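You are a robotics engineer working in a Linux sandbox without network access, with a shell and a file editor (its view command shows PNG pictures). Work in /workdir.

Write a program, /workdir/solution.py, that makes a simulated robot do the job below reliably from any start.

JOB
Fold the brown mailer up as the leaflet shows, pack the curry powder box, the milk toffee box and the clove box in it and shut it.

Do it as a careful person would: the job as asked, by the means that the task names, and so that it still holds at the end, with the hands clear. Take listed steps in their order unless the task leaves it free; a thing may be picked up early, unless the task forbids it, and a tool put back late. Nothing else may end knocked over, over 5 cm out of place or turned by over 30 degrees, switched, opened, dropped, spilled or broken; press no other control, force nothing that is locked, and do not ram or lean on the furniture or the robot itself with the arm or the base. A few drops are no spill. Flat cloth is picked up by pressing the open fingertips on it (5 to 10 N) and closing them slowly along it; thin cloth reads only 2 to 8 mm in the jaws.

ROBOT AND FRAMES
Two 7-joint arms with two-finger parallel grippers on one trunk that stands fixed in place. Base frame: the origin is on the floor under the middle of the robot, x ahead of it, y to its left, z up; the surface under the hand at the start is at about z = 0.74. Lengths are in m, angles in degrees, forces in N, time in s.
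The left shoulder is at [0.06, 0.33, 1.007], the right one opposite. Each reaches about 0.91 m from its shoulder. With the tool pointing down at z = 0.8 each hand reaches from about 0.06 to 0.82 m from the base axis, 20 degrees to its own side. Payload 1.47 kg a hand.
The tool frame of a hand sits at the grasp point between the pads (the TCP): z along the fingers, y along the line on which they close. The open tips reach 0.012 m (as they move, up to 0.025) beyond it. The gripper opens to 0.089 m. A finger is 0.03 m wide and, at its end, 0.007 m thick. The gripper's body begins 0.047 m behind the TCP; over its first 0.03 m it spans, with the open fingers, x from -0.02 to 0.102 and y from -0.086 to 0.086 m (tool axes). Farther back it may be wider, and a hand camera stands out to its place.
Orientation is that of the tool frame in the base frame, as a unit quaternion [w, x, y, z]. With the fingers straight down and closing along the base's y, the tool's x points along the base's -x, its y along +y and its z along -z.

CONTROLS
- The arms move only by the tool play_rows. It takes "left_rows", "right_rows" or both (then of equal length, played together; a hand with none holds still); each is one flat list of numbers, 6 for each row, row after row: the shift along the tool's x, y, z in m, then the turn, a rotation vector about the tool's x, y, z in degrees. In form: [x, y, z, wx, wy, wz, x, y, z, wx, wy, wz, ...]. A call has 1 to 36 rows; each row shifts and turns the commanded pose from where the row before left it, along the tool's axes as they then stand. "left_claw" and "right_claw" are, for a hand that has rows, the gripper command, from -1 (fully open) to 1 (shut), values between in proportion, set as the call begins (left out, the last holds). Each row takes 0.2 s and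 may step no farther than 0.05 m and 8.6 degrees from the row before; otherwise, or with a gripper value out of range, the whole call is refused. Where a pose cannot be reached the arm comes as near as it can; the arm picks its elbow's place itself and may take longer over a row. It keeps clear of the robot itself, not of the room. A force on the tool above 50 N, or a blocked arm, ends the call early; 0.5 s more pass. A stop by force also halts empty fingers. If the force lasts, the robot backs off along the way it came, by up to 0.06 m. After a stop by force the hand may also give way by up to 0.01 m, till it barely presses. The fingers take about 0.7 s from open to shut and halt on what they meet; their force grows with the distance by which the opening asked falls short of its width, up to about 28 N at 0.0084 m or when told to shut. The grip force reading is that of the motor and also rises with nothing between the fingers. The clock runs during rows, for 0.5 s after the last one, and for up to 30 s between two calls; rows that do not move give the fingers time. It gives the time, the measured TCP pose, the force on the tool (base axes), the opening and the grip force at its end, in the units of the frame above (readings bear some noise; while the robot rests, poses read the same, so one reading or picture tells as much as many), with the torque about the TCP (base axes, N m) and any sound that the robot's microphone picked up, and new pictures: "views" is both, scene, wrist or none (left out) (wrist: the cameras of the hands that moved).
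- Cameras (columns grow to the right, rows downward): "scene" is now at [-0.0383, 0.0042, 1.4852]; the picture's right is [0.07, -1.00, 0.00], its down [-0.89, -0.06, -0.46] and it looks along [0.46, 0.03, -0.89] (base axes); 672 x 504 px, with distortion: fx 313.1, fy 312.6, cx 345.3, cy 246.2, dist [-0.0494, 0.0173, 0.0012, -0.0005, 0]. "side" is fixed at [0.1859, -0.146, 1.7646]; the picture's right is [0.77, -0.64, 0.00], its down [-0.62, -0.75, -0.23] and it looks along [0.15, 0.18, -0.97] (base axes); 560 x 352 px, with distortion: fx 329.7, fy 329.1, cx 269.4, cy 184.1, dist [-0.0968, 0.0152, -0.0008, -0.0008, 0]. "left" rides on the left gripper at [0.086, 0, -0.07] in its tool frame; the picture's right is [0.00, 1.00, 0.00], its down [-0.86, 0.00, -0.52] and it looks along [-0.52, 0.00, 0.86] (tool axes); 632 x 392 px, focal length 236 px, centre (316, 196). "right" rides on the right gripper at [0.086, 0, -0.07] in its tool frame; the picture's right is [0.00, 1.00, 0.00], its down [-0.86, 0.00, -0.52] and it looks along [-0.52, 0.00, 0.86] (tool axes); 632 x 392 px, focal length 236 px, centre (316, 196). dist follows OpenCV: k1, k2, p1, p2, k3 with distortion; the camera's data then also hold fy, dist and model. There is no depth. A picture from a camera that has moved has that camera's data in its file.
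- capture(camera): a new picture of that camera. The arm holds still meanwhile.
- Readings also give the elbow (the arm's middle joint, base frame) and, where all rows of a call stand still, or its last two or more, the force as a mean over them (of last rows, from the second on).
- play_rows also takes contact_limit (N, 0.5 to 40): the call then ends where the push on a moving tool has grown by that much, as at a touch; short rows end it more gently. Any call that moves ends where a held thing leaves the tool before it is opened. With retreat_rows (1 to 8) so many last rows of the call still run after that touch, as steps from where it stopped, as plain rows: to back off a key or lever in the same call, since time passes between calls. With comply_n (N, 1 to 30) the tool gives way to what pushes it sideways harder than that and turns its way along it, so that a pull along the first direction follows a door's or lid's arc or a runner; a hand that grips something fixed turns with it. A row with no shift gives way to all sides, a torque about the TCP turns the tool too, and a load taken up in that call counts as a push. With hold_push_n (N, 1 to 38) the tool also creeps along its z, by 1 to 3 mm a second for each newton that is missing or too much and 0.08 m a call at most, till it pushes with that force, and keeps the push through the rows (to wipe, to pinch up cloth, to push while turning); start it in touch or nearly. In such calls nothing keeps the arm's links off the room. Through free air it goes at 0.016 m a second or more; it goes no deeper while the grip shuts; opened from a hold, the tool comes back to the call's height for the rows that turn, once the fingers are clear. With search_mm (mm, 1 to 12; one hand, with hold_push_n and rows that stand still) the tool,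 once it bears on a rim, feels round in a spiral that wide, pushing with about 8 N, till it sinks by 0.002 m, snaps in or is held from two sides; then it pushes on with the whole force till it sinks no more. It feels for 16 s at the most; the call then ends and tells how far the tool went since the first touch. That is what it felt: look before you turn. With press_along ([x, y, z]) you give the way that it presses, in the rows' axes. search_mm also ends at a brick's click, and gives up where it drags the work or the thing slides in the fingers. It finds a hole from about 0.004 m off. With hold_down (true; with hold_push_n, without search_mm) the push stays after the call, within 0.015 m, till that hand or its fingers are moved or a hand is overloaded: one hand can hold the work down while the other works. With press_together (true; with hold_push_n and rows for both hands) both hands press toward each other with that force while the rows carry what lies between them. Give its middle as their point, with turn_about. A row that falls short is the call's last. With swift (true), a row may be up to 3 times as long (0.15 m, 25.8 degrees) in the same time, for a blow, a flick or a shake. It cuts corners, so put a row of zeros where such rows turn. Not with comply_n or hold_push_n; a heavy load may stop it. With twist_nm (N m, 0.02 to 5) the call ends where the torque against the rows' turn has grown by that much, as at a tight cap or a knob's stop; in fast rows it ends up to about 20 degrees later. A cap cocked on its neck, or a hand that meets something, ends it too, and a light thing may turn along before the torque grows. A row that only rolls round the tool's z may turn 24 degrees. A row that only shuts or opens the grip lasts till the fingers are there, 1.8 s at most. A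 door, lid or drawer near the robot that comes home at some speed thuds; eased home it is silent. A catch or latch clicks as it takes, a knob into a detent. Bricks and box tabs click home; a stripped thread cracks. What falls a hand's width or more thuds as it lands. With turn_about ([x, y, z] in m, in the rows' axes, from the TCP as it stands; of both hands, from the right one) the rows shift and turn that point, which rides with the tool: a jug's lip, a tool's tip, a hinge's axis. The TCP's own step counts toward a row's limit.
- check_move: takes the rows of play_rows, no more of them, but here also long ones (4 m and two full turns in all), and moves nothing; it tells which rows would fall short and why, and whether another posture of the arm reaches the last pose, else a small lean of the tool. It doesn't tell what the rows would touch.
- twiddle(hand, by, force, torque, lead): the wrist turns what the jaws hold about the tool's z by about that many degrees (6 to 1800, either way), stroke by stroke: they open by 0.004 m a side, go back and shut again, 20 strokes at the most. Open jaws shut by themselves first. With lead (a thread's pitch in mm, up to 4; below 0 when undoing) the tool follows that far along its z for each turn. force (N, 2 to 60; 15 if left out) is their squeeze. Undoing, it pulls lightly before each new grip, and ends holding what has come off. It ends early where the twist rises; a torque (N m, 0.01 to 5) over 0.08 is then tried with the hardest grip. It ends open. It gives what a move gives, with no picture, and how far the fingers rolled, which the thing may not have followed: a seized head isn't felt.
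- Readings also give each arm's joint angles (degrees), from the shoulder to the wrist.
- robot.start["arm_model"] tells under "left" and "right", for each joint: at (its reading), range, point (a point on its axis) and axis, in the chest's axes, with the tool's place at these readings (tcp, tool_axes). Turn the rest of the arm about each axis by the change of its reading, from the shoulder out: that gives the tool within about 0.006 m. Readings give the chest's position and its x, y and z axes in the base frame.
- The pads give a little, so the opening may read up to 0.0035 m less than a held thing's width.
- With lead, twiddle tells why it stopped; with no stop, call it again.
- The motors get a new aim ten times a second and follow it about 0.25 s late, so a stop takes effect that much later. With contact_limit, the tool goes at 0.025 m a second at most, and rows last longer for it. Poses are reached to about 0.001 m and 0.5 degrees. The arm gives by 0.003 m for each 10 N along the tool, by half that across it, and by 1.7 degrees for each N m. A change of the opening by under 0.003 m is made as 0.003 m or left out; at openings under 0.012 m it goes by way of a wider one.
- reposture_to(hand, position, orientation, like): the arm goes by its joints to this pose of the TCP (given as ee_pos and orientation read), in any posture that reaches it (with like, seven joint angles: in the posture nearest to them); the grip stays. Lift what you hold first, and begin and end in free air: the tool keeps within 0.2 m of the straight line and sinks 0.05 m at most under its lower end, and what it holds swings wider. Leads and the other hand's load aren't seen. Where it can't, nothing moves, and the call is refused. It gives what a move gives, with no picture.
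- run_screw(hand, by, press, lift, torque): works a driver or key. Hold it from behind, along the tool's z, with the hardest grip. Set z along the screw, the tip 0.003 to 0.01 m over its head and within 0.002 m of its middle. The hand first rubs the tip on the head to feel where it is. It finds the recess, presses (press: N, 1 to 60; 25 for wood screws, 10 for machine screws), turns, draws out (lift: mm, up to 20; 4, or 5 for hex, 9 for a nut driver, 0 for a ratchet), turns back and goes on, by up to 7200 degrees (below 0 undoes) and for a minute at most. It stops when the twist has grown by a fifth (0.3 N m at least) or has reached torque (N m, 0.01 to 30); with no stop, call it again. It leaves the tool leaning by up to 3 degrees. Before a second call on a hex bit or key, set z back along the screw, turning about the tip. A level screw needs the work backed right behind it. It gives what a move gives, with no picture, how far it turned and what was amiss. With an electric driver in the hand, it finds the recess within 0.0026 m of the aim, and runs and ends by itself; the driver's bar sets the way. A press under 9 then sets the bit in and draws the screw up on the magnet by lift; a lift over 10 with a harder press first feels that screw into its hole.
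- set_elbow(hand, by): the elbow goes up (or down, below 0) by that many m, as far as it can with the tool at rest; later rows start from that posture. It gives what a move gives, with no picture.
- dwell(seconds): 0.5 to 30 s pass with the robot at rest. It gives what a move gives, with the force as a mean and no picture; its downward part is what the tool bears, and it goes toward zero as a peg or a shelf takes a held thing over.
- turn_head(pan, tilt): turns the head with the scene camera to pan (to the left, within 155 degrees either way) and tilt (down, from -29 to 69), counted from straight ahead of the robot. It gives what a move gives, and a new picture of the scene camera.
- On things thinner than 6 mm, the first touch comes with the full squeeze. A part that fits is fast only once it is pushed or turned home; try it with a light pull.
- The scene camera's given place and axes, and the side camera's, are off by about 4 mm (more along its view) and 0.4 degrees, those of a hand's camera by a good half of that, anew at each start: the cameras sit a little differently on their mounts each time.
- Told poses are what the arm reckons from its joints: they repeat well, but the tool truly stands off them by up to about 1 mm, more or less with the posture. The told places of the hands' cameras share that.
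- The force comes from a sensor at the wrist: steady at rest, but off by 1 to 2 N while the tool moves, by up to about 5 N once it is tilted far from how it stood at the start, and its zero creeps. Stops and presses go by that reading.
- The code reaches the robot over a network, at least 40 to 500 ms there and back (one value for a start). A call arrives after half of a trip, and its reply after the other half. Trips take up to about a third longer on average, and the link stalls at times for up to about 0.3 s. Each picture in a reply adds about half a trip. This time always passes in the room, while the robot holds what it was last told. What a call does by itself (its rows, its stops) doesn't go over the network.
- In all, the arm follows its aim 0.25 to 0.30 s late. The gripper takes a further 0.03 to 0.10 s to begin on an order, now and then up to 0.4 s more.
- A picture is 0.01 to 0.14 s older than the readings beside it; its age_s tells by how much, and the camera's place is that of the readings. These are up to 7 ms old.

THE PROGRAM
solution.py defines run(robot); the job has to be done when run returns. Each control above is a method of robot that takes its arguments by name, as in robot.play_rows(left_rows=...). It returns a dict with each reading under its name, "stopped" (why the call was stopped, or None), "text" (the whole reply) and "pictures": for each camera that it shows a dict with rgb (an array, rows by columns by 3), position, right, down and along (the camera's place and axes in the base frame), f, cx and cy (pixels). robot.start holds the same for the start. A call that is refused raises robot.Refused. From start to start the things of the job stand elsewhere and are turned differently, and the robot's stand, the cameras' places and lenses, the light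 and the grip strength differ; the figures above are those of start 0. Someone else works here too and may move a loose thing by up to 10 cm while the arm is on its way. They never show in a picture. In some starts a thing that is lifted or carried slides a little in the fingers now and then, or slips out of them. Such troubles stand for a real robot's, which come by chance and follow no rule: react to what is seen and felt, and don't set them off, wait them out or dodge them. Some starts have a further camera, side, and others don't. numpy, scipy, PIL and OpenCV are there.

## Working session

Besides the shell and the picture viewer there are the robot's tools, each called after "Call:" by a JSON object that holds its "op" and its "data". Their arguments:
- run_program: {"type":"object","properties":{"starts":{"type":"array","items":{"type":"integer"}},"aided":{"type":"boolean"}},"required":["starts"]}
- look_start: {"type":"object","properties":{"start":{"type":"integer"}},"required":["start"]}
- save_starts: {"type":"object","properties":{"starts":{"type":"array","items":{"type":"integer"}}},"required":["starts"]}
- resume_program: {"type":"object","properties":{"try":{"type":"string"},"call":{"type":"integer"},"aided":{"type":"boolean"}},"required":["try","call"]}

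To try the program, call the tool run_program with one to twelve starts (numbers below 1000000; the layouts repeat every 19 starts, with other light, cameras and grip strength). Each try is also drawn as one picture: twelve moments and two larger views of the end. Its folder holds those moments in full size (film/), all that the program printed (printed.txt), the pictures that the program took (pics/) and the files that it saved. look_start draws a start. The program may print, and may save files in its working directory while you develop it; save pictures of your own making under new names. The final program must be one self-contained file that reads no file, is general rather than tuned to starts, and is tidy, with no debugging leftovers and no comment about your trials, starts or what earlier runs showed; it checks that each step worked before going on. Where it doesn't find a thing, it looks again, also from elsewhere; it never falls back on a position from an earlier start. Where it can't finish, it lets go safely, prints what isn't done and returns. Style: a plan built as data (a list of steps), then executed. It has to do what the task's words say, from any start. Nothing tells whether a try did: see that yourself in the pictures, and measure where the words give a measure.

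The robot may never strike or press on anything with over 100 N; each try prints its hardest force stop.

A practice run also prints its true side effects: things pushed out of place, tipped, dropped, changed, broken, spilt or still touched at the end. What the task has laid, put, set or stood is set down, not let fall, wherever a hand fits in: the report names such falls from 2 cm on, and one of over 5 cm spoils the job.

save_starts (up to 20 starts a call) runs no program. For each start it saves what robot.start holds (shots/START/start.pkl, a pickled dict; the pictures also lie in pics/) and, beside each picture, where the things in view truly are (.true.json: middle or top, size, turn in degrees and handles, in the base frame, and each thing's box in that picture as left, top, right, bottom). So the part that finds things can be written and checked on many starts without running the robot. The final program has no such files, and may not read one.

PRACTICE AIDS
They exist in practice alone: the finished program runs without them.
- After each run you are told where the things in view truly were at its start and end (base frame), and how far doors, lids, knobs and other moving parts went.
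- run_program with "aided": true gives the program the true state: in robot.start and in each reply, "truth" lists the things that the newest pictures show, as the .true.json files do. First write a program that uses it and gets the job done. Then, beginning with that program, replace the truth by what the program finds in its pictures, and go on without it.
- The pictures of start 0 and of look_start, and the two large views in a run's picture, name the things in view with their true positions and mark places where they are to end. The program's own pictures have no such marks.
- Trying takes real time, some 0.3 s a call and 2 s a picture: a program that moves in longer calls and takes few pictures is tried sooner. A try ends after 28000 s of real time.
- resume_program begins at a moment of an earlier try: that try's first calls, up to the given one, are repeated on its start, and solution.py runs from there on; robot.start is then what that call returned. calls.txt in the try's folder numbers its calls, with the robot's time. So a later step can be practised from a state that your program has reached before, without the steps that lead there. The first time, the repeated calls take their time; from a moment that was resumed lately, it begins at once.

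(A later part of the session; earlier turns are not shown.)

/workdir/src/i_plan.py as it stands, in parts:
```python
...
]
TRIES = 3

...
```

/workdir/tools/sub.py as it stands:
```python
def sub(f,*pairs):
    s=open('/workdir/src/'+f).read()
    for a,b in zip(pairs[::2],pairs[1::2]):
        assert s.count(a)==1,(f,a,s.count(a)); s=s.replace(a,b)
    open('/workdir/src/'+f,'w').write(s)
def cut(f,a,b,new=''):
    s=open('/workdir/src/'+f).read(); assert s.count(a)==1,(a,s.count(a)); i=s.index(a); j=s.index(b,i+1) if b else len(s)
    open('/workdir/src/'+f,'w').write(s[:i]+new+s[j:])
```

```bash
cd /workdir && cat src/g_shut.py src/h_check.py
```

```text
# ---------------------------------------------------------------- packing and shutting

# Balls (x, y, z, radius) in tool axes, from between the tips, that fill the half-open hand above its fingers.
HAND_BALLS = np.array([(0, -56, -64, 22), (0, 56, -64, 22), (0, -36, -90, 34), (0, 36, -90, 34), (-44, 0, -126, 24),
                       (86, 0, -96, 30), (45, 0, -105, 20), (0, 0, -140, 50), (0, 0, -200, 45)])
# How a box is taken: the hand's azimuth, its offset along the box toward the camera's side, and the opening.
Grasp = namedtuple("Grasp", "azimuth offset gap")
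BOX_LEAN = 16


def box_size(box):
    return np.array([*(2 * np.max(box.panels["box"].outline, 0)), box.thickness])


def over_box(job, box, hold, z):
    return Stance(job.right, Frame(*box.frame.origin, hold.azimuth), 0, (BOX_LEAN, 0),
                  gap=box_size(box)[1])(hold.offset, 0, z)


def choose_grasp(job, name, least=-90, most=200):
    """Between these azimuths, the grasp that keeps the fingers off the other boxes and the hand off the mailer."""
    box, card = job.boxes[name], job.mailer.rim_points(slice(None), 0)

    def cost(hold):
        pose = over_box(job, box, hold, 9)
        axes = attitude(*pose[3:])
        tips = pose[:3] + finger_reach(hold.gap) * axes[:, 2]
        balls = tips + HAND_BALLS[:, :3] @ axes.T
        fingers = tips + [(x, side * (hold.gap / 2 + y), 0) for x in range(-18, 19, 6) for y in (0, 11)
                          for side in (-1, 1)] @ axes.T
        rooms = [np.min(np.linalg.norm(card[:, None] - balls, axis=2) - HAND_BALLS[:, 3]) - 8]
        rooms += [np.max(abs(other.frame.from_base(fingers)[:, :2]) - box_size(other)[:2] / 2, 1).min()
                  for other in job.boxes.values() if other is not box]
        return (np.sum(np.maximum(7 - np.array(rooms), 0) ** 2) + 0.3 * abs(hold.offset)
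                + (box_size(box)[1] - hold.gap) + abs(hold.azimuth - 120) / 30)

    azimuths = least + (box.frame.yaw - least) % 180 + np.array([0, 180])
    return min((Grasp(azimuth, offset, box_size(box)[1] + slack) for azimuth in azimuths if azimuth <= most
                for offset in range(-18, 25, 6) for slack in (20, 14, 9)), key=cost)


def pick_up(job, name):
    """Come down over a box, looking at it on the way, and shut the fingers on it."""
    hand = job.right
    job.seek_box(name)
    hold = choose_grasp(job, name)
    hand.go(Stance(hand, job.frame, hold.azimuth - job.frame.yaw)(-20, -250, 200), exact=False)
    for _ in range(4):
        box = job.boxes[name]
        hand.go(over_box(job, box, hold, 160), gap=88.9)
        job.update_boxes(job.view(hand))
        hand.go(over_box(job, job.boxes[name], hold, 60), gap=hold.gap)
        box, seen = job.boxes[name], find_box(name, job.view(hand), job.mailer, box.frame.origin, 150)
        if seen is None:
            job.perch(hand, over_box(job, box, hold, 200))
            job.seek_box(name)
        else:
            job.boxes[name] = seen
            turned = abs(wrapped(seen.frame.yaw - hold.azimuth, 180))
            if np.linalg.norm(seen.place[:2] - box.place[:2]) < 12 and turned < 20:
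                break
        hold = choose_grasp(job, name)
    else:
        raise Snag(f"the {name} does not stay in sight")
    box, hold = seen, choose_grasp(job, name, hold.azimuth - 90, hold.azimuth + 90)
    hand.go(over_box(job, box, hold, 36), gap=hold.gap, step=15, rest=1)
    hand.go(over_box(job, box, hold, 9), step=5, guard=4)
    grasp(hand, box_size(box)[1] - 4, box_size(box)[1] + 3)
    return box, hold


def pack(job, name, v):
    """Set a box into the tray lengthwise from front to back, and push it aside to v."""
    hand, inner = job.right, np.clip(v, -36, 36)
    job.perch(job.left)
    box, hold = pick_up(job, name)
    length, width, _ = box_size(box)
    middle = np.clip(hold.offset, length / 2 - 40, 48 - length / 2)

    def put(across, z, azimuth=180, u=middle - hold.offset):
        return Stance(hand, job.frame, azimuth, about_z(azimuth)[:2, 0] * BOX_LEAN, gap=width)(u, across, z)

    def lower():
        """Go down until the box touches, and give the height of the fingertips."""
        hand.go(hand.shifted(job.frame, 0, 0, 5 - hand.tip(job.frame)[2]), step=3, touch=2, carrying=True, exact=False)
        return hand.tip(job.frame)[2]

    del job.boxes[name]
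    taken, beside = hold.azimuth - job.frame.yaw, job.frame.from_base(box.frame.origin)
    way = [over_box(job, box, hold, 40), put(min(beside[1], -250), 40, taken, beside[0]),
           put(-250 - 65 * (taken < 150), 40, taken, -20), put(-250 - 65 * (taken < 150), 40, u=-20), put(-200, 84)]
    hand.go(way[0], step=15, carrying=True)
    hand.go(*way[1:], step=25, carrying=True)
    try:
        job.locate(job.left)
        hand.go(put(-200, 84), put(inner, 84), step=25, carrying=True)
        hand.go(put(inner, 40), step=5, guard=4, carrying=True)
        if lower() > 27:
            raise Snag(f"the {name} does not go down into the tray")
    except Snag:
        if hand.opening() > width - 6:
            hand.go(hand.shifted(job.frame, 0, 0, 90 - hand.tip(job.frame)[2]), *reversed(way), step=20, carrying=True)
            lower()
            hand.release(width + 6)
        raise
    if hand.tip(job.frame)[2] > 15:
        hand.push(9, [0, 0, -1], rest=8)
    hand.release(width + 6)
    hand.go(put(inner, 50), step=15)
    if v != inner:
        behind = np.sign(v) * (width / 2 + 13)
        hand.go(put(inner - 1.2 * behind, 45), gap=0, rest=2)
        hand.go(put(inner - 1.2 * behind, 13), step=5, guard=4)
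        hand.go(put(v - behind, 13), step=4)
        hand.go(put(v - 1.2 * behind, 13), put(0, 50), step=15)
    job.perch(hand, put(0, 130))


def fold_wing(job, side):
    """Fold a wing of the lid in, while the other hand steadies the lid by its flap."""
    holder, hand = job.hands[-side], job.hands[side]
    job.look(holder)
    job.perch(hand)
    clamp = Stance(holder, job.frame, -90)
    holder.go(clamp(-20, 150 * holder.side, 260), clamp(48, 35 * holder.side, 260), gap=64)
    holder.go(clamp(48, 35 * holder.side, 195), step=10)
    grasp(holder, 1, 6, clamp(56, 35 * holder.side, 195))
    holder.bear_down(5, rest=6)
    job.confirm(hand)
    stance = Stance(hand, job.frame, -180 * side, (0, 55 * side))
    corners = FINGER @ attitude(-180 * side, 0, 55 * side).T

    def against(angle, away=0):
        along, normal = np.array([-sin(angle), side * cos(angle), 0]), np.array([cos(angle), side * sin(angle), 0])
        corner = np.array([np.interp(angle, [60, 120], [-15, 15]), -4 * side, 0])
        out = np.interp(angle, [0, 60, 90, 105], [30, 36, 40, 38])
        return stance(*[56, 84.4 * side, 128] + along * (out - corner @ along)
                      + normal * (1.5 + away - (corners @ normal).min()))

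    hand.go(stance(0, 200 * side, 230, lean=(0, 30 * side)), stance(60, 180 * side, 230))
    hand.keep_elbow(lowest=0.08)
    hand.go(stance(85, 180 * side, 160))
    hand.go(against(0, 12), step=10)
    hand.go(*map(against, (0, 15, 30, 45, 60, 75, 90, 105, 120, 135, 146, 157)), step=6, rest=2)
    job.arms.dwell(5)
    hand.go(*map(against, (146, 135, 120, 105, 90)), against(75, 8), step=8)
    job.perch(hand, hand.shifted(job.frame, -10, 60 * side, 40))
    holder.release(40)
    holder.rise(65)
    job.perch(holder)


def lid_point(lid, along, out):
    """The point (u, z) that lies out from the lid's middle plane, when it has turned this far from upright."""
    return np.array([57 - along * sin(lid) + out * cos(lid), 62.4 + along * cos(lid) + out * sin(lid)])


def flap_point(lid, flap, along, out):
    return lid_point(lid, 109.6, 0) + lid_point(lid + flap, along, out) - lid_point(0, 0, 0)


def fold_flap(job):
    """Kink the flap at its crease, then press it well past square."""
    holder, hand = job.right, job.left
    job.look(holder)
    job.perch(hand)
    grip_side_wall(job, RIGHT, -30, 28, -14)
    holder.bear_down(15, rest=10)
    job.confirm(hand)

    def clamp(angle, along):
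        u, z = flap_point(0, angle, along, 0)
        return Stance(hand, job.frame, -90, (-angle, 0))(u, 45, z)

    def press(angle, along=54, above=0):
        u, z = flap_point(2, angle, along, 1.5)
        return Stance(hand, job.frame, -180, (0, 10), (0 if along == 54 else -15, 6.5, 0))(u, 35, z + above)

    hand.go(Stance(hand, job.frame, -90)(-20, 150, 270), clamp(0, 100), gap=50)
    if job.mailer.state["flap"] < 20:
        hand.go(clamp(0, 22.5), step=10)
        grasp(hand, 1, 6)
        hand.go(*(clamp(angle, 22.5) for angle in (10, 20, 30, 40, 50)), turn=5, rest=3)
        job.arms.dwell(3)
        hand.go(clamp(40, 22.5), clamp(27, 22.5), turn=5)
        hand.go(gap=30, rest=3)
        hand.resync()
        hand.go(clamp(27, 90), step=15)
    hand.go(press(25, above=50), gap=0)
    hand.go(press(25, above=3), step=15)
    hand.go(*map(press, (35, 50, 60, 70, 80, 90)), press(100, 40), press(110, 40), step=5, rest=2)
    job.arms.dwell(4)
    hand.go(press(95, 40), press(80), press(65), press(60, above=50), step=8)
    job.perch(hand)
    let_go_of_wall(job, holder)
    job.perch(holder)


def shut_lid(job):
    """Turn the lid down, pinch its flap well under it between two fingertips, and take the flap inside the front wall."""
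    holder, hand, v, pinching, inside = job.right, job.left, 30, 52, 71
    job.look(holder)
    job.perch(hand)
    on_ridge = Stance(holder, job.frame, -90, (0, -28), (-7, 0, 0), gap=60)
    holder.swing_round(on_ridge(-20, -160, 200, lean=(0, 0)))
    holder.go(on_ridge(-10, -115, 140), gap=60)
    pin(holder, on_ridge, -10, -97.3, 20, z=62)
    job.confirm(hand)
    stance, start, bent = Stance(hand, job.frame, -90), job.mailer.state["lid"], job.mailer.state["flap"]

    def span(lid, flap):
        """The opening and the lean with which one fingertip lies on the flap and the other on the lid."""
        slant = min(lid, np.interp(flap, [94, 122], [pinching, 42]))
        return (30 * sin(flap) + 1.5) / cos(slant), slant - lid

    def on_flap(lid, flap, gap, away=0):
        u, z = flap_point(lid, flap, 30, 1.5 + away)
        return stance(u, v, z, lean=(span(lid, flap)[1], 0), at=(0, gap / 2, 0), gap=gap)

    def on_lid(lid, lean):
        u, z = lid_point(lid, 69, 1.5)
        return stance(u, v, z, lean=(lean, 0), at=(0, -23, 0), gap=46)

    hand.go(stance(-20, 150, 250), on_flap(start, bent, 44) + [0, 0, 60, 0, 0, 0], gap=44)
    hand.go(on_flap(start, bent, 44, 12), step=10)
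    hand.go(*(on_flap(start + 3, flap, 44) for flap in np.linspace(bent, 94, 4)), step=5, rest=2)
    strokes = [[(lid, 94) for lid in lids] for lids in np.array_split(np.linspace(start + 3, pinching, 11)[1:], 5)]
    strokes += [[(pinching, flap)] for flap in (103, 112, 122)] + [[(lid, 122) for lid in (58, 64, inside)]]
    for stroke in strokes:
        gap = span(*stroke[-1])[0]
        hand.go(*(on_flap(lid, flap, gap) for lid, flap in stroke), gap=gap, step=5, turn=4, rest=2)
    hand.go(on_lid(inside + 2, -15), gap=46, step=5, turn=4, rest=2)
    hand.go(on_lid(inside + 2, 0), on_lid(77, 4), on_lid(88, 8), step=4, turn=4, rest=2)
    hand.push(12, [0, 0, -1], rest=15)
    job.arms.dwell(5)
    hand.go(hand.shifted(job.frame, 0, 0, 14), step=2, rest=2)
    hand.rise(120)
    job.perch(hand)
    holder.rise(110)
    job.perch(holder)


# ---------------------------------------------------------------- checks

def survey_made(job):
    return job.table is not None


def angles_from(name, usual):
    return [{name: angle} for angle in (usual, *range(0, 96, 5))]


def front_wall_stands(job):
    job.note({"front wall": 84})
    job.gauge([job.look(job.right, doubtful=["front wall"])], angles_from("front wall", 84))
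    return job.mailer.state["front wall"] >= 65


def back_wall_stands(job):
    job.note({"back wall": 78})
    job.gauge([job.look(job.right, doubtful=["back wall"])], angles_from("back wall", 78))
    return job.mailer.state["back wall"] >= 70


def ears_in(job, side):
    hand = job.hands[side]
    ears = [f"{hand.name} {end} ear" for end in ("back", "front")]
    job.note(dict.fromkeys(ears, 80))
    job.gauge([job.look(hand, doubtful=ears)], angles_from("back wall", job.mailer.state["back wall"]))
    hand.go(Stance(hand, job.frame, -90 * side)(0, 156 * side, 150), gap=88.9, rest=1)
    view = job.view(hand)
    job.perch(hand)
    for ear in ears:
        job.gauge([view], angles_from(ear, 80))
    return all(job.mailer.state[ear] >= EAR_IN for ear in ears)


def side_wall_locked(job, side):
    """A side wall stays upright only when its tabs are in the floor."""
    hand = job.hands[side]
    parts = [f"{hand.name} {part}" for part in ("wall", "ridge", "lining")]
    choices = [(90, 90, 90)] + [(wall, *curl) for wall in range(0, 76, 5) for curl in ((0, 0), (40, 15), (50, 55))]
    job.note(dict.fromkeys(parts, 90))
    job.gauge([job.look(hand, doubtful=parts)], [dict(zip(parts, angles)) for angles in choices])
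    if job.mailer.state[parts[0]] < 90:
        return False
    job.note({f"{hand.name} back ear": 90, f"{hand.name} front ear": 90, "front wall": 89, "back wall": 89})
    return True


def box_inside(job, name):
    hand = job.right
    job.look(hand)
    hand.go(Stance(hand, job.frame, 180)(0, -150, 200), Stance(hand, job.frame, 180, (-16, 0))(5, 0, 170), gap=88.9)
    view = job.view(hand)
    job.perch(hand)
    pixels = view.project(job.frame.to_base([(u, v, 20) for u in range(-54, 55, 2) for v in range(-86, 87, 2)]))
    colours = np.column_stack([sample(view.warmth, pixels), sample(view.green, pixels)])
    alike = np.all(colours == np.clip(colours, *BOXES[name].shaded), 1) & (sample(view.light, pixels) > -2.2)
    if 4 * alike.sum() > 400:
        job.packed.append(name)
    return name in job.packed


def lid_part_folded(job, name, usual, least):
    job.note({name: usual})
    views = [job.look(hand, HIGH, doubtful=[name]) for hand in job.hands.values()]
    job.gauge(views, angles_from(name, usual))
    return job.mailer.state[name] >= least


def lid_shut(job):
    choices = [dict.fromkeys(job.mailer.family(["lid"]), 90)]
    choices += [{"lid": lid, "flap": flap} for lid in range(0, 84, 3) for flap in (50, 62, 74)]
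    job.perch(job.right, height=HIGH)
    job.gauge([job.view(job.right)], choices)
    job.gauge([job.look(hand, HIGH, doubtful=["lid"]) for hand in job.hands.values()], choices)
    return job.mailer.state["lid"] == 90
```

```bash
cd /workdir && cat src/b_vision.py; cat tools/b.sh; cat tools/o.sh; cat dev/hook.py dev/drive.py
```

```text
# ---------------------------------------------------------------- vision

def ramp(values, low, high):
    return np.clip((values - low) / (high - low), 0, 1)


def level_grid(middle, span, cell):
    """Points a cell apart that reach span from the middle along x and y."""
    size = int(span / cell)
    return middle + cell * np.moveaxis(np.mgrid[-size:size + 1, -size:size + 1, 0:1][..., 0], 0, -1)


def sample(image, pixels, outside=0.0):
    return ndimage.map_coordinates(image, [pixels[..., 1], pixels[..., 0]], order=1, cval=outside)


class Camera:
    """What is learnt of one camera: how it sits on its mount, and the table's colour in its pictures."""

    def __init__(self):
        self.mount, self.table = np.zeros(6), None


class View:
    """One picture. Its colours are logarithms, taken relative to the table's colour."""

    def __init__(self, picture, camera, around):
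        self.camera, self.lens = camera, picture
        self.place = 1000 * np.array(picture["position"], float)
        self.axes = np.array([picture[key] for key in ("right", "down", "along")], float)
        rgb = picture["rgb"].astype(np.float32)
        self.shape = rgb.shape[:2]
        red, green, blue = np.moveaxis(np.log(cv2.GaussianBlur(rgb, (0, 0), 0.9) + 4), 2, 0)
        colours = np.array([red - blue, green - (red + blue) / 2, (red + green + blue) / 3])
        camera.table = self.table_colour(colours, around)
        self.warmth, self.green, self.light = colours - camera.table[:, None, None]
        self.balanced = cv2.GaussianBlur(rgb, (0, 0), 0.6) + 4
        self.balanced /= np.exp([camera.table[0] / 2, camera.table[1], -camera.table[0] / 2])
        self.lit = ramp(self.light, -1.35, -1.1)
        self.card = (ramp(self.warmth, 0.18, 0.36) * ramp(self.warmth, 0.95, 0.75)
                     * ramp(abs(self.green), 0.14, 0.08) * self.lit)

    def table_colour(self, colours, around):
        spots = level_grid(around + [100, 0, 0], 280, 6).reshape(-1, 3)
        found = np.array([sample(plane, self.project(spots), np.nan) for plane in colours]).T
        found = found[np.isfinite(found[:, 0])]
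        colour = self.camera.table
        if len(found) > 100:
            found = found[found[:, 2] > np.median(found[:, 2]) - 0.4]
            colour = np.percentile(found[:, :2], 20, 0) if colour is None else colour
            for width in (0.12, 0.08, 0.05):
                alike = found[abs(found[:, 0] - colour[0]) < width]
                colour = np.median(alike, 0) if len(alike) > 100 else colour
        if colour is None or len(colour) < 3:
            raise Snag("no table is in view")
        return colour

    def project(self, points, mount=None):
        mount = self.camera.mount if mount is None else mount
        turn = Rotation.from_rotvec(mount[3:], degrees=True).as_matrix()
        local = ((points - self.place) @ self.axes.T - mount[:3]) @ turn
        depth = np.maximum(local[..., 2], 5)
        x, y = local[..., 0] / depth, local[..., 1] / depth
        if self.lens.get("dist") is not None:
            k1, k2, p1, p2, k3 = self.lens["dist"]
            r2 = np.minimum(x * x + y * y, 3)
            gain = 1 + r2 * (k1 + r2 * (k2 + r2 * k3))
            x, y = (x * gain + 2 * p1 * x * y + p2 * (r2 + 2 * x * x),
                    y * gain + 2 * p2 * x * y + p1 * (r2 + 2 * y * y))
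        return np.stack([self.lens["f"] * x + self.lens["cx"],
                         self.lens.get("fy", self.lens["f"]) * y + self.lens["cy"]], -1)

    def shows(self, body):
        pixels = self.project(np.concatenate(list(body.corners().values())))
        return np.all((pixels > 0) & (pixels < self.shape[::-1]))

    def silhouette(self, body, leave_out=()):
        mask = np.zeros(self.shape, np.float32)
        for name, corners in body.corners().items():
            if name not in leave_out:
                pixels = np.clip(self.project(corners), -4000, 4000)
                cv2.fillConvexPoly(mask, cv2.convexHull(np.round(16 * pixels).astype(np.int32)), 1, shift=4)
        return mask

    def contour(self, body, leave_out=()):
        """The rim points that bound the body in this picture: which, on which face, where, and their normals."""
        wanted = [index for index, name in enumerate(body.panels) if name not in leave_out]
        mask, every = self.silhouette(body), np.flatnonzero(np.isin(body.rim[:, 0], wanted))
        under, top = (self.project(body.rim_points(every, face)) for face in (-0.5, 0.5))
        along = self.project(body.rim_points(every, 0.5, ahead=1)) - top
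        size = np.linalg.norm(along, axis=1)
        normal = np.column_stack([along[:, 1], -along[:, 0]]) / np.maximum(size, 1e-9)[:, None]
        every, under, top, size = (np.concatenate([part, part]) for part in (every, under, top, size))
        normal = np.concatenate([normal, -normal])
        on_top = np.sum((top - under) * normal, 1) > 0
        pixels = np.where(on_top[:, None], top, under)
        keep = (size > 0.15) & np.all((pixels > 6) & (pixels < np.array(self.shape[::-1]) - 7), 1)
        for out in (2, 4):
            keep &= sample(mask, pixels + out * normal) < 0.3
        return every[keep], on_top[keep] - 0.5, pixels[keep], normal[keep]

    def edges(self, colour, contrast, pixels, normal, reach):
        """How far along each normal the colour ends, and whether it does so within reach."""
        steps = np.arange(-reach - 2.5, reach + 2.6, 0.5)
        line = pixels[:, None] + steps[:, None] * normal[:, None]
        inside, lit, level = (sample(image, line) for image in (colour, self.lit, contrast))
        fall = (level[:, :-2] - level[:, 2:])[:, 3:-3]
        ends = (inside[:, :-10] - inside[:, 10:] > 0.45) & (lit[:, 10:] > 0.5)
        ends &= (fall[:, 1:-1] >= fall[:, :-2]) & (fall[:, 1:-1] >= fall[:, 2:])
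        score = ends * fall[:, 1:-1] / (1 + (steps[5:-5] / reach) ** 2)
        row, best = np.arange(len(pixels)), score.argmax(1)
        before, peak, after = (fall[row, best + k] for k in range(3))
        fine = 0.25 * (after - before) / np.maximum(2 * peak - before - after, 1e-6)
        return steps[5:-5][best] + np.clip(fine, -0.25, 0.25), score[row, best] > 0

    def card_colour(self):
        return self.card, self.balanced[..., 0] - self.balanced[..., 2]


Fit = namedtuple("Fit", "body support doubt")


def fit(body, views, spread, colour=View.card_colour, camera=None, slack=1.2, leave_out=()):
    """Pull the body's outline on to the edges in the views.

    spread names the parts of the state that may change, and by about how much. Where a camera is
    given, its mount is fitted too. Gives the body, the share of its outline that the pictures bear
    out, and the doubt left in each part.
    """
    keys, count = list(spread), len(spread)
    scale = np.array(list(spread.values()) + ([3, 3, 3, 0.3, 0.3, 0.3] if camera else []), float)
    start = np.array([body.state[key] for key in keys] + ([0] * 6 if camera else []), float)
    values = start.copy()
    colours = [colour(view) for view in views]

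    def posed(trial):
        return body.changed(dict(zip(keys, trial))), trial[count:] if camera else None

    for reach in slack * np.array([8, 5, 3.5, 2.5, 1.7, 1.7]) // 0.5 * 0.5:
        slopes, misses, expected = [], [], 0
        current = posed(values)[0]
        for view, (inside, contrast) in zip(views, colours):
            picks, face, pixels, normal = view.contour(current, leave_out)
            if not len(picks):
                continue
            miss, found = view.edges(inside, contrast, pixels, normal, reach)
            expected += np.sum(sample(view.lit, pixels + 3 * normal) > 0.5)
            columns = []
            for nudge in 0.05 * np.eye(len(values)):
                trial, mount = posed(values + nudge)
                shift = view.project(trial.rim_points(picks, face), mount) - pixels
                columns.append(np.sum(shift * normal, 1) / 0.05)
            slopes.append(np.array(columns).T[found])
            misses.append(miss[found])
        if sum(map(len, misses)) < 12:
            return Fit(body, 0.0, dict(spread))
        slopes, misses, step = np.concatenate(slopes), np.concatenate(misses), np.zeros(len(values))
        for width in np.array([1, 0.6, 0.3, 0.3]) * reach:
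            weight = 0.5 / (1 + ((misses - slopes @ step) / width) ** 2) ** 2
            sureness = slopes.T @ (weight[:, None] * slopes) + np.diag(scale ** -2)
            step = np.linalg.solve(sureness, slopes.T @ (weight * misses) + (start - values) / scale ** 2)
        values = values + step
        if camera:
            camera.mount = values[count:]
    support = np.sum(abs(misses - slopes @ step) < slack) / max(expected, 1)
    return Fit(posed(values)[0], support, dict(zip(keys, np.sqrt(np.diag(np.linalg.inv(sureness))))))


def search(body, view, middle, span, yaws):
    """The place within span of middle where the mailer's silhouette covers card, with none around it."""
    cell, half = 4, 320
    near, wide = level_grid(middle, half, cell), level_grid(middle, half + span, cell)
    ground = sample(view.card, view.project(wide))
    tall, best = body.above(80), (-1, body)
    for yaw in yaws:
        trial = body.changed({"x": middle[0], "y": middle[1], "yaw": yaw})
        low, whole = (sample(view.silhouette(trial, names), view.project(near)) for names in (tall, ()))
        ring = cv2.dilate(low, np.ones((11, 11))) * (1 - cv2.dilate(whole, np.ones((3, 3))))
        score = cv2.matchTemplate(ground, low / max(low.sum(), 1) - ring / max(ring.sum(), 1), cv2.TM_CCORR)
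        spot = np.unravel_index(score.argmax(), score.shape)
        x, y = wide[spot][:2] + half
        if score[spot] > best[0]:
            best = (score[spot], trial.changed({"x": x, "y": y}))
    return best


# A box's size; the way its colour points (from warm to green) and how far it does where pale and where full;
# and the least and the most warmth and green that it shows in the shade of the tray.
Kind = namedtuple("Kind", "length width height hue pale full shaded")
BOXES = {
    "curry powder box": Kind(85, 40, 20, 14, 0.27, 0.8, ((1.25, 0.25), (9, 9))),
    "milk toffee box": Kind(80, 42, 18, -44, 0.17, 0.33, ((0.3, -9), (0.85, -0.18))),
    "clove box": Kind(72, 36, 18, 70, 0.09, 0.25, ((0.1, 0.25), (0.6, 9))),
}


def box_colours(name, view, mailer):
    """Two maps of a box's colour: its full pixels with all the pale ones that join them, and with the nearest only."""
    kind = BOXES[name]
    along = view.warmth * cos(kind.hue) + view.green * sin(kind.hue)
    across = view.green * cos(kind.hue) - view.warmth * sin(kind.hue)
    alike = (abs(across) < 0.07 + 0.14 * along) & (view.light > -1.6)
    full = ndimage.binary_opening(alike & (along > kind.full), np.ones((2, 2)))
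    pale = alike & (along > kind.pale) & (cv2.dilate(view.silhouette(mailer), np.ones((5, 5))) == 0)
    return [ndimage.binary_dilation(full, iterations=reach, mask=pale) for reach in (0, 2)]


def filled(tinted):
    """Each patch of the map filled out to its hull, with soft edges."""
    labels, _ = ndimage.label(cv2.dilate(tinted.astype(np.uint8), np.ones((3, 3))))
    blobs = np.zeros(tinted.shape, np.float32)
    for index in np.flatnonzero(np.bincount(labels[tinted], minlength=1) > 25):
        pixels = np.argwhere(tinted & (labels == index))[:, ::-1].astype(np.int32)
        cv2.fillConvexPoly(blobs, cv2.convexHull(pixels), 1)
    return cv2.GaussianBlur(blobs, (0, 0), 0.8)


def find_box(name, view, mailer, middle, span):
    """The box of this name within span of middle (a point on what it lies on), or None."""
    kind = BOXES[name]
    grid = level_grid(middle + [0, 0, kind.height / 2], span, 2)
    outline = mirrored([(-kind.length / 2, kind.width / 2), (kind.length / 2, kind.width / 2)])
    box, best = Body({"box": Panel(None, (0, 0), 0, outline)}, kind.height, middle[2]), Fit(None, 0.5, {})
    for blobs in map(filled, box_colours(name, view, mailer)):
        labels, count = ndimage.label(sample(blobs, view.project(grid)) > 0.5)
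        for index in range(1, count + 1):
            (x, y), sides, yaw = cv2.minAreaRect(grid[labels == index][:, :2].astype(np.float32))
            if abs(max(sides) - kind.length - 10) < 30 and abs(min(sides) - kind.width - 10) < 30:
                guess = box.changed({"x": x, "y": y, "yaw": yaw + 90 * (sides[0] < sides[1])})
                found = fit(guess, [view], {"x": 15, "y": 15, "yaw": 20}, lambda _: (blobs, blobs), slack=2.5)
                if view.shows(found.body):
                    best = max(best, found, key=lambda trial: trial.support)
        if best.support > 0.85:
            break
    return best.body


cd /workdir; cat src/*.py "$@" > solution.py; python3 -m py_compile solution.py
# usage: o.sh RUNNO : outcome and snags of each start
cd /workdir; for r in runs/$1_*; do echo "--- ${r#runs/}"; grep -h "^== [A-Z]\|^!!" $r/log.txt | sed 's/the force on the tool changed by as much as was asked.*@/TOUCH @/; s/; the commanded pose.*@/ @/; s/stopped in row//; s/ [lr]\(I\|O\|Top\|FE\|BE\)=[0-9]*//g' | cut -c1-140; done


# ---- dev hook
import pickle, sys, time
np.set_printoptions(suppress=True,linewidth=200,precision=1)
LOG=open('log.txt','w')
def log(*a): LOG.write(' '.join(map(str,a))+'\n'); LOG.flush()
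SHORT={'back wall':'B','front wall':'F','lid':'Lid','tuck flap':'T'}
def short(n):
    n=n.replace('brown mailer ','')
    if n in SHORT: return SHORT[n]
    w=n.split(); return w[0][0]+{'back ear':'BE','front ear':'FE','outer wall':'O','inner wall':'I','wall top':'Top','lid wing':'W'}[' '.join(w[1:])]
def true_pose(T):
    m=T['brown mailer']; O=np.array(m['centre'][:2])*1000; yaw=m['yaw']+90
    K={'left outer wall':(0,95.8),'right outer wall':(0,-95.8),'back wall':(56.5,0),'front wall':(-56.5,0)}
    a=[(0,0)]; q=[O]
    for k,v in K.items():
        if 'brown mailer '+k in T: a.append(v); q.append(np.array(T['brown mailer '+k]['pivot'][:2])*1000)
    a=np.array(a)@[1,1j]; q=np.array(q)@[1,1j]
    if len(a)>2:
        w=np.degrees(np.angle(np.sum((q-q.mean())*np.conj(a-a.mean())))); yaw=(yaw+w)/2
        o=np.mean(q-a*np.exp(1j*np.radians(yaw))); O=o.real,o.imag
    return np.array([*O,yaw])
xyz=lambda b:np.array([b.state[k] for k in('x','y','yaw')])
class Spy:
    def __init__(s,r,n=0): s.r=r; s.start=r.start; s.Refused=r.Refused; s.n=n; s.truth={t['name']:t for t in r.start.get('truth',[])}; s.job=None; s.track=[]
    def __getattr__(s,name):
        def call(**k):
            rep=getattr(s.r,name)(**k); s.n+=1
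            if rep.get('truth'): s.truth={t['name']:t for t in rep['truth']}
            f=sys._getframe(1); who=[]
            while f and len(who)<2:
                if f.f_code.co_name not in('play','go','push','call','bear_down','rise','dwell','spied','release'): who.append(f'{f.f_code.co_name}')
                f=f.f_back
            if name in('play_rows','dwell') and s.job and k.get('seconds',1):
                A=s.job.arms; old=A.reply; A.reply=rep; fr=s.job.mailer.frame; txt=''
                for h in A.hands.values():
                    if h.name+'_rows' in k or name=='dwell' and np.linalg.norm(h.force(fr))<15 and h.tip(fr)[2]<190:
                        e=h.measured()-h.aim; txt+=f" {h.name[0]}{h.tip(fr)} F{h.force(fr)}"
                        if h.name+'_claw' in k: txt+=f' g{h.opening():.1f}'
                        J=np.array(rep[h.name+'_joint angles'])
                        if not rep['stopped'] and 'hold_push_n' not in k and (np.linalg.norm(e[:3])>7 or np.linalg.norm(e[3:])>2.5) and name!='dwell' and sys._getframe(4).f_code.co_name not in('rise','release'): txt+=f" ERR{np.round(e).astype(int)} J{np.round(J).astype(int)}"
                        s.track.append((s.n,who[0],h.name,h.measured(),h.opening(),J,np.array(rep[h.name+'_elbow']),xyz(s.job.mailer)))
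                    elif np.linalg.norm(h.force(fr))>6: txt+=f" ({h.force(fr)[2]:.0f})"
                A.reply=old; st=rep['stopped']
                log(s.n,who[0],' '.join(txt.replace('[ ','[').split()).replace('[ ','['),('TOUCH' if 'as much as' in st else 'HELD' if 'held thing' in st else 'STOP '+st[:90]) if st else '',rep.get('heard') or '')
            if name=='set_elbow': log('   ELBOW',s.n,k['hand'],'%.2f'%k['by'],np.round(1000*np.array(s.job.arms.reply[k['hand']+'_elbow'])),np.round(1000*np.array(rep[k['hand']+'_elbow'])),np.round(rep[k['hand']+'_joint angles']))
            for c,p in (rep.get('pictures') or {}).items():
                pickle.dump(dict(p={k:v for k,v in p.items() if k!='rgb'},truth=s.truth,who=who,state=s.job.mailer.state if s.job else None),open(f'cap_{s.n:03d}_{c}.pkl','wb'))
            return rep
        return call
    def angles(s): return ' '.join(f"{short(n)}={t['now']+0:.0f}" for n,t in sorted(s.truth.items()) if 'now' in t and 'mailer' in n and abs(t['now'])>1)
    def error(s,b): return xyz(b)-true_pose(s.truth) if 'brown mailer' in s.truth else None
import base64, zlib, traceback
RESUME=None; UNTIL=99
#RESUME_HERE
_locate=Job.locate; _fitted=Job.fitted; _best=Table.best_place; _gauge=Job.gauge; _paths=Arms.paths; _choose=choose_grasp
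def print(*a): log('!!',*[str(x)[:170] for x in a], '@',SPY.n, ' '.join(f'{f.name}:{f.lineno}' for f in traceback.extract_tb(sys.exc_info()[2])[1:5]))
def fitted(self,*a):
    f=_fitted(self,*a); self.lastfit=f; return f
Job.fitted=fitted
def spied(self,hand,doubtful=()):
    try: r=_locate(self,hand,doubtful)
    finally:
        f=self.lastfit; log('   >>',self.robot.n,hand.name[0],f.body.place,'err',self.robot.error(f.body),'sup %.2f'%f.support,np.array([f.doubt[k] for k in('x','y','yaw')]),self.robot.angles())
    return r
Job.locate=spied
def gauge(self,views,choices):
    _gauge(self,views,choices); log('   GAUGE',{k:self.mailer.state[k] for k in choices[0]},self.robot.angles())
Job.gauge=gauge
def best(self,now,needs,fp,boxes):
    g=_best(self,now,needs,fp,boxes); p=np.array([now if g is None else g]); br=self.box_room(boxes)
    log('   PLACE',now,'->',g,'crowding',self.crowding(p,fp,br),self.crowding(p,needs.zones,br),'depth',self.depth(p)); return g
Table.best_place=best
def choose_grasp(job,name,*a):
    h=_choose(job,name,*a); t=job.robot.truth.get(name); b=job.boxes[name]
    log('   GRASP',name,np.array(h),b.place,'err',t and np.array([*(b.place[:2]-1000*np.array(t['centre'][:2])),wrapped(b.place[2]-t['yaw'],180)])); return h
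def paths(goals,*a):
    r=_paths(goals,*a)
    for h,p in r.items(): SPY.rows.append((SPY.step,SPY.n,h.name,np.array(p),max(h.gap,h.opening()),xyz(SPY.job.mailer)))
    return r
Arms.paths=staticmethod(paths)
def snapshot(job):
    t=job.table and dict(job.table.__dict__,grid=job.table.grid[[0,-1]][:,[0,-1]].mean((0,1)),room={k:np.packbits(v<0) for k,v in job.table.room.items()})
    return dict(state=job.mailer.state,table=t,boxes={k:(b.state,box_size(b)) for k,b in job.boxes.items()},packed=job.packed,head=job.head.__dict__,hands={s:(h.camera.__dict__,h.aim,h.gap) for s,h in job.hands.items()})
def restore(job,d):
    job.mailer.state=d['state']; job.packed=d['packed']; job.head.__dict__=d['head']
    if d['table']:
        T=job.table=Table.__new__(Table); T.__dict__=d['table']; T.grid=level_grid(T.grid,600,T.CELL); n=len(T.grid)
        T.room={k:T.distances(np.unpackbits(v)[:n*n].reshape(n,n)>0) for k,v in T.room.items()}
    for k,(st,q) in d['boxes'].items():
        b=Body({"box":Panel(None,(0,0),0,mirrored([(-q[0]/2,q[1]/2),(q[0]/2,q[1]/2)]))},q[2],0); b.state=st; job.boxes[k]=b
    for s,(c,aim,gap) in d['hands'].items(): h=job.hands[s]; h.camera.__dict__=c; h.aim=aim; h.gap=gap; h.resync()
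def run(robot):
    global SPY
    SPY=robot=Spy(robot); job=Job(robot); robot.job=job; robot.rows=[]; first=0
    if RESUME:
        d=pickle.loads(zlib.decompress(base64.b64decode(RESUME))); restore(job,d); first=d['step']; robot.n=d['n']
    try:
        for i,step in list(enumerate(PLAN))[first:UNTIL]:
            open(f'state_{i:02d}.z','wb').write(zlib.compress(pickle.dumps(snapshot(job)|dict(step=i,n=robot.n)))); robot.step=i
            log('==',i,step.name,'n',robot.n,'t %.0f'%job.arms.reply['t'])
            if not carry_out(job,step): log('== GAVE UP',robot.angles()); break
        else: log('== END',robot.angles())
    except Exception as e:
        log('== FAILED',traceback.format_exc()[-700:]); robot.capture(camera='scene'); log(robot.angles())
    pickle.dump(robot.track,open('track.pkl','wb')); pickle.dump(robot.rows,open('rows.pkl','wb'))
```

```bash
cd /workdir && sh tools/o.sh 065; for s in 38 43; do echo "=== $s"; grep -n -B12 -A3 "shut to 0" runs/065_start$s/log.txt | cut -c1-200; done
```

```text
--- 065_start26
== END lW=89 rW=92
--- 065_start27
== END lW=90 rW=89
--- 065_start29
!! fold the right ears in: the right hand did not get where it was sent @ 206 fold_ears:1151 fold_ear:1130 traced:1795 go:459
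== END lW=89 rW=89
--- 065_start32
== END lW=89 rW=89
--- 065_start34
!! pack the curry powder box:  6 (right hand): the held thing left the tool @ 389 pack:1380 traced:1795 go:459 play:597
== END lW=90 rW=90
--- 065_start38
!! pack the milk toffee box: the right fingers shut to 0 mm, not on what they should @ 421 pack:1363 pick_up:1355 grasp:1060
== END lW=89 rW=89
--- 065_start41
== END lW=89 rW=90
--- 065_start42
== END lW=90 rW=90
--- 065_start43
!! pack the milk toffee box:  18 (right hand): the held thing left the tool @ 421 pack:1380 traced:1795 go:459 play:597
!! pack the milk toffee box: the right fingers shut to 0 mm, not on what they should @ 450 pack:1363 pick_up:1355 grasp:1060
!! pack the clove box:  7 (right hand): the held thing left the tool @ 510 pack:1380 traced:1795 go:459 play:597
== END lW=90 rW=89
--- 065_start44
== END lW=89 rW=89
=== 38
412-== 8 pack the milk toffee box n 411 t 885
413-   >> 412 r [392.8 148.7  -0.2] err [ 0.1 -1.3 -0. ] sup 0.97 [0.2 0.3 0.2] lFE=90 lI=93 lO=90 lTop=87 rI=93 rO=90 rTop=86
414-   PLACE [392.8 148.7  -0.2] -> None crowding [0.] [0.] depth [197.2]
415-   >> 413 r [392.6 149.   -0.1] err [-0.1 -1.   0.1] sup 0.98 [0.2 0.3 0.2] lFE=90 lI=93 lO=90 lTop=87 rI=93 rO=90 rTop=86
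416-   GRASP milk toffee box [101.4   0.   62. ] [ 482.7 -195.5  101.4] err [ 0.7  0.5 -0.6]
417-414 traced r[-20. -249.7 199.5] F[0.5 -1. -1.3]  
418-415 traced r[90.3 -341. 171.7] F[1. -0.7 -1.1] g88.8  
419-417 traced r[89.5 -345.4 63.2] F[0.8 -1. -1. ] g62.0  
420-   GRASP milk toffee box [102.3   0.   62. ] [ 482.  -196.9  102.3] err [ 0.  -0.9  0.3]
421-419 traced r[89.5 -344. 39.4] F[0.6 -1.5 -1.1] g62.0  
422-420 traced r[90.5 -344.5 13.3] F[1.1 -0.8 -0.8]  
423-421 traced r[90.7 -345.8 8.4] F[0.9 -1. -1.1] g0.0  
424:!! pack the milk toffee box: the right fingers shut to 0 mm, not on what they should @ 421 pack:1363 pick_up:1355 grasp:1060
425-422 traced l[-21.2 149.5 200.1] F[-0.2 -0.3 -0.1] g0.0  
426-423 traced l[-21.2 149.3 270. ] F[0.1 -0.4 0. ]  
427-424 traced l[-21.1 149.3 278.8] F[-0.2 -0.5 -0.1]  
=== 43
446-   PLACE [384.4 203.5  -0.4] -> None crowding [0.] [0.] depth [189.5]
447-440 traced l[-19.4 150.4 277.6] F[-0.8 0.1 0.3] g0.0  
448-441 traced l[-19.6 149.6 199.9] F[-0.5 -0.1 0.5]  
449-   >> 442 r [384.5 203.7  -0.4] err [-0.2 -1.3 -0.2] sup 0.98 [0.2 0.3 0.2] lFE=90 lI=91 lO=90 lTop=88 rI=99 rO=90 rTop=81
450-   GRASP milk toffee box [121.9   0.   62. ] [ 359.5 -110.4  121.9] err [-1.5 -0.4 -0.1]
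451-443 traced r[-20.4 -250.9 199.8] F[0.1 -1. 0.5]  
452-444 traced r[-25.5 -312.4 171.6] F[0.4 -0.8 1.3] g88.9  
453-446 traced r[-22.7 -315.1 63.8] F[0.4 0.3 1.9] g61.6  
454-   GRASP milk toffee box [122.   0.  62.] [ 360.3 -111.   122. ] err [-0.7 -1.  -0. ]
455-448 traced r[-23.2 -314.8 39.5] F[0.4 -0.3 1.6] g61.6  
456-449 traced r[-23.4 -314.7 12.5] F[0.2 -0.3 1.6]  
457-450 traced r[-22.9 -315.8 8.9] F[0.3 -0.3 1.7] g0.0  
458:!! pack the milk toffee box: the right fingers shut to 0 mm, not on what they should @ 450 pack:1363 pick_up:1355 grasp:1060
459-451 traced l[-19.7 149.4 200.4] F[-0.8 -0.1 0.5] g0.0  
460-452 traced l[-19.9 149.3 270.8] F[-0.7 -0.3 0.6]  
461-453 traced l[-20.2 149.8 278.1] F[-0.6 -0.1 0.2]  
```

```bash
cd /workdir && for s in 38 43; do echo "=== $s"; grep -n "GRASP milk" runs/065_start$s/log.txt | cut -c1-200; done; sed -n 425,445p runs/065_start38/log.txt | cut -c1-170; ls runs/065_start38/ | grep cap_41[0-9]; ls runs/065_start38/pics | head -80 | tr '\n' ' '
```

```text
=== 38
416:   GRASP milk toffee box [101.4   0.   62. ] [ 482.7 -195.5  101.4] err [ 0.7  0.5 -0.6]
420:   GRASP milk toffee box [102.3   0.   62. ] [ 482.  -196.9  102.3] err [ 0.  -0.9  0.3]
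446:   GRASP milk toffee box [99.  0. 62.] [ 562.1 -218.3   99. ] err [ 1.1 -0.3 -0. ]
450:   GRASP milk toffee box [100.1   0.   62. ] [ 561.9 -219.5  100.1] err [ 0.9 -1.5  1.1]
=== 43
419:   GRASP milk toffee box [105.   0.  62.] [ 618.5 -108.6  105. ] err [-1.5 -0.6 -0. ]
423:   GRASP milk toffee box [105.1   0.   62. ] [ 619.9 -109.6  105.1] err [-0.1 -1.6  0.1]
450:   GRASP milk toffee box [121.9   0.   62. ] [ 359.5 -110.4  121.9] err [-1.5 -0.4 -0.1]
454:   GRASP milk toffee box [122.   0.  62.] [ 360.3 -111.   122. ] err [-0.7 -1.  -0. ]
481:   GRASP milk toffee box [113.6  -6.   62. ] [348.6 -24.1 113.6] err [-0.4 -1.1 -0.4]
485:   GRASP milk toffee box [113.8  -6.   62. ] [349.  -24.1 113.8] err [-0.  -1.1 -0.2]
422 traced l[-21.2 149.5 200.1] F[-0.2 -0.3 -0.1] g0.0  
423 traced l[-21.2 149.3 270. ] F[0.1 -0.4 0. ]  
424 traced l[-21.1 149.3 278.8] F[-0.2 -0.5 -0.1]  
425 traced l[-20.1 150.3 278.3] F[0.1 -0.2 0.1] g0.0  
426 traced l[-19.8 150.6 269.2] F[-0.1 -0.2 -0.2]  
427 traced r[90.7 -345.8 8.4] F[0.8 -1.2 -1.1] g0.0  
428 traced r[86.9 -327.1 76.4] F[0.7 -1.3 -1.1]  
429 traced r[86.8 -326.9 269.4] F[1.4 -1.1 -1.2]  
430 traced r[-21.1 -150.4 269.6] F[0.6 -0.5 -0.7] g0.0  
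431 traced r[-21. -150.5 269.9] F[0.7 -1.2 -1.1]  
   >> 432 r [392.3 148.7  -0.2] err [-0.3 -1.3 -0.1] sup 0.99 [0.3 0.4 0.2] lFE=90 lI=93 lO=90 lTop=87 rI=93 rO=90 rTop=86
433 traced r[-20.4 -150.5 269.8] F[0.8 -1.2 -1.1] g0.0  
434 traced r[-21.4 -150.6 199.5] F[1.2 -1.2 -0.9]  
   >> 435 r [392.8 149.1  -0.2] err [ 0.2 -0.8  0. ] sup 0.96 [0.2 0.3 0.2] F=89 lTop=87 rBE=90 rFE=90 rI=93 rO=90 rTop=86
436 traced r[-0.4 -0. 181.6] F[1.3 -0.4 -1.4] g88.8  
438 traced r[-19.8 -150.1 199.1] F[0.7 -1.2 -1.2] g0.0  
   >> 439 r [392.6 148.8  -0.3] err [-0.  -1.  -0.1] sup 0.98 [0.2 0.3 0.2] F=89 lTop=87 rBE=90 rFE=90 rI=93 rO=90 rTop=86
   PLACE [392.6 148.8  -0.3] -> None crowding [0.] [0.] depth [197.]
440 traced l[-20.5 150.6 269.4] F[-0.1 -0.1 -0.2] g0.0  
441 traced l[-20.3 149.6 200.1] F[-0.1 -0.4 0. ]  
   >> 442 r [392.8 149.1  -0.2] err [ 0.1 -0.9 -0.1] sup 0.98 [0.2 0.3 0.2] lFE=90 lI=93 lO=90 lTop=87 rI=93 rO=90 rTop=86
cap_410_right.pkl
cap_412_right.pkl
cap_413_right.pkl
cap_416_right.pkl
cap_418_right.pkl
000_left.json 000_left.png 000_right.json 000_right.png 000_scene.json 000_scene.png 000_side.json 000_side.png 001_scene.json 001_scene.png 006_left.json 006_left.png 012_left.json 012_left.png 015_left.json 015_left.png 017_left.json 017_left.png 021_right.json 021_right.png 024_right.json 024_right.png 026_right.json 026_right.png 034_right.json 034_right.png 047_right.json 047_right.png 089_right.json 089_right.png 094_right.json 094_right.png 106_right.json 106_right.png 107_right.json 107_right.png 118_left.json 118_left.png 158_right.json 158_right.png 159_right.json 159_right.png 173_right.json 173_right.png 178_left.json 178_left.png 189_right.json 189_right.png 212_right.json 212_right.png 215_right.json 215_right.png 218_right.json 218_right.png 219_right.json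 219_right.png 232_left.json 232_left.png 254_left.json 254_left.png 256_left.json 256_left.png 264_right.json 264_right.png 275_right.json 275_right.png 276_right.json 276_right.png 289_left.json 289_left.png 351_left.json 351_left.png 356_right.json 356_right.png 358_left.json 358_left.png 367_left.json 367_left.png 368_left.json 368_left.png 
```

```bash
cd /workdir && cat > /tmp/e.py <<'EOF'
exec(open('tools/sub.py').read())
sub('i_plan.py','TRIES = 3','TRIES = 5')
EOF
python3 /tmp/e.py; tail -c 200 src/h_check.py | cat -A | tail -4; ls; ls keep; awk 'length>120{print FILENAME": "FNR": "length}' src/*.py; python3 -m pyflakes src/*.py 2>&1 | head -3
```

```text
ht, height=HIGH)$
    job.gauge([job.view(job.right)], choices)$
    job.gauge([job.look(hand, HIGH, doubtful=["lid"]) for hand in job.hands.values()], choices)$
    return job.mailer.state["lid"] == 90$
__pycache__
dev
keep
pics
runs
shots
solution.py
src
start0
tools
src_065
src/d_table.py: 56: 123
src/d_table.py: 112: 123
src/e_job.py: 66: 121
src/g_shut.py: 200: 122
src/i_plan.py: 17: 121
python3.13: No module named pyflakes
```

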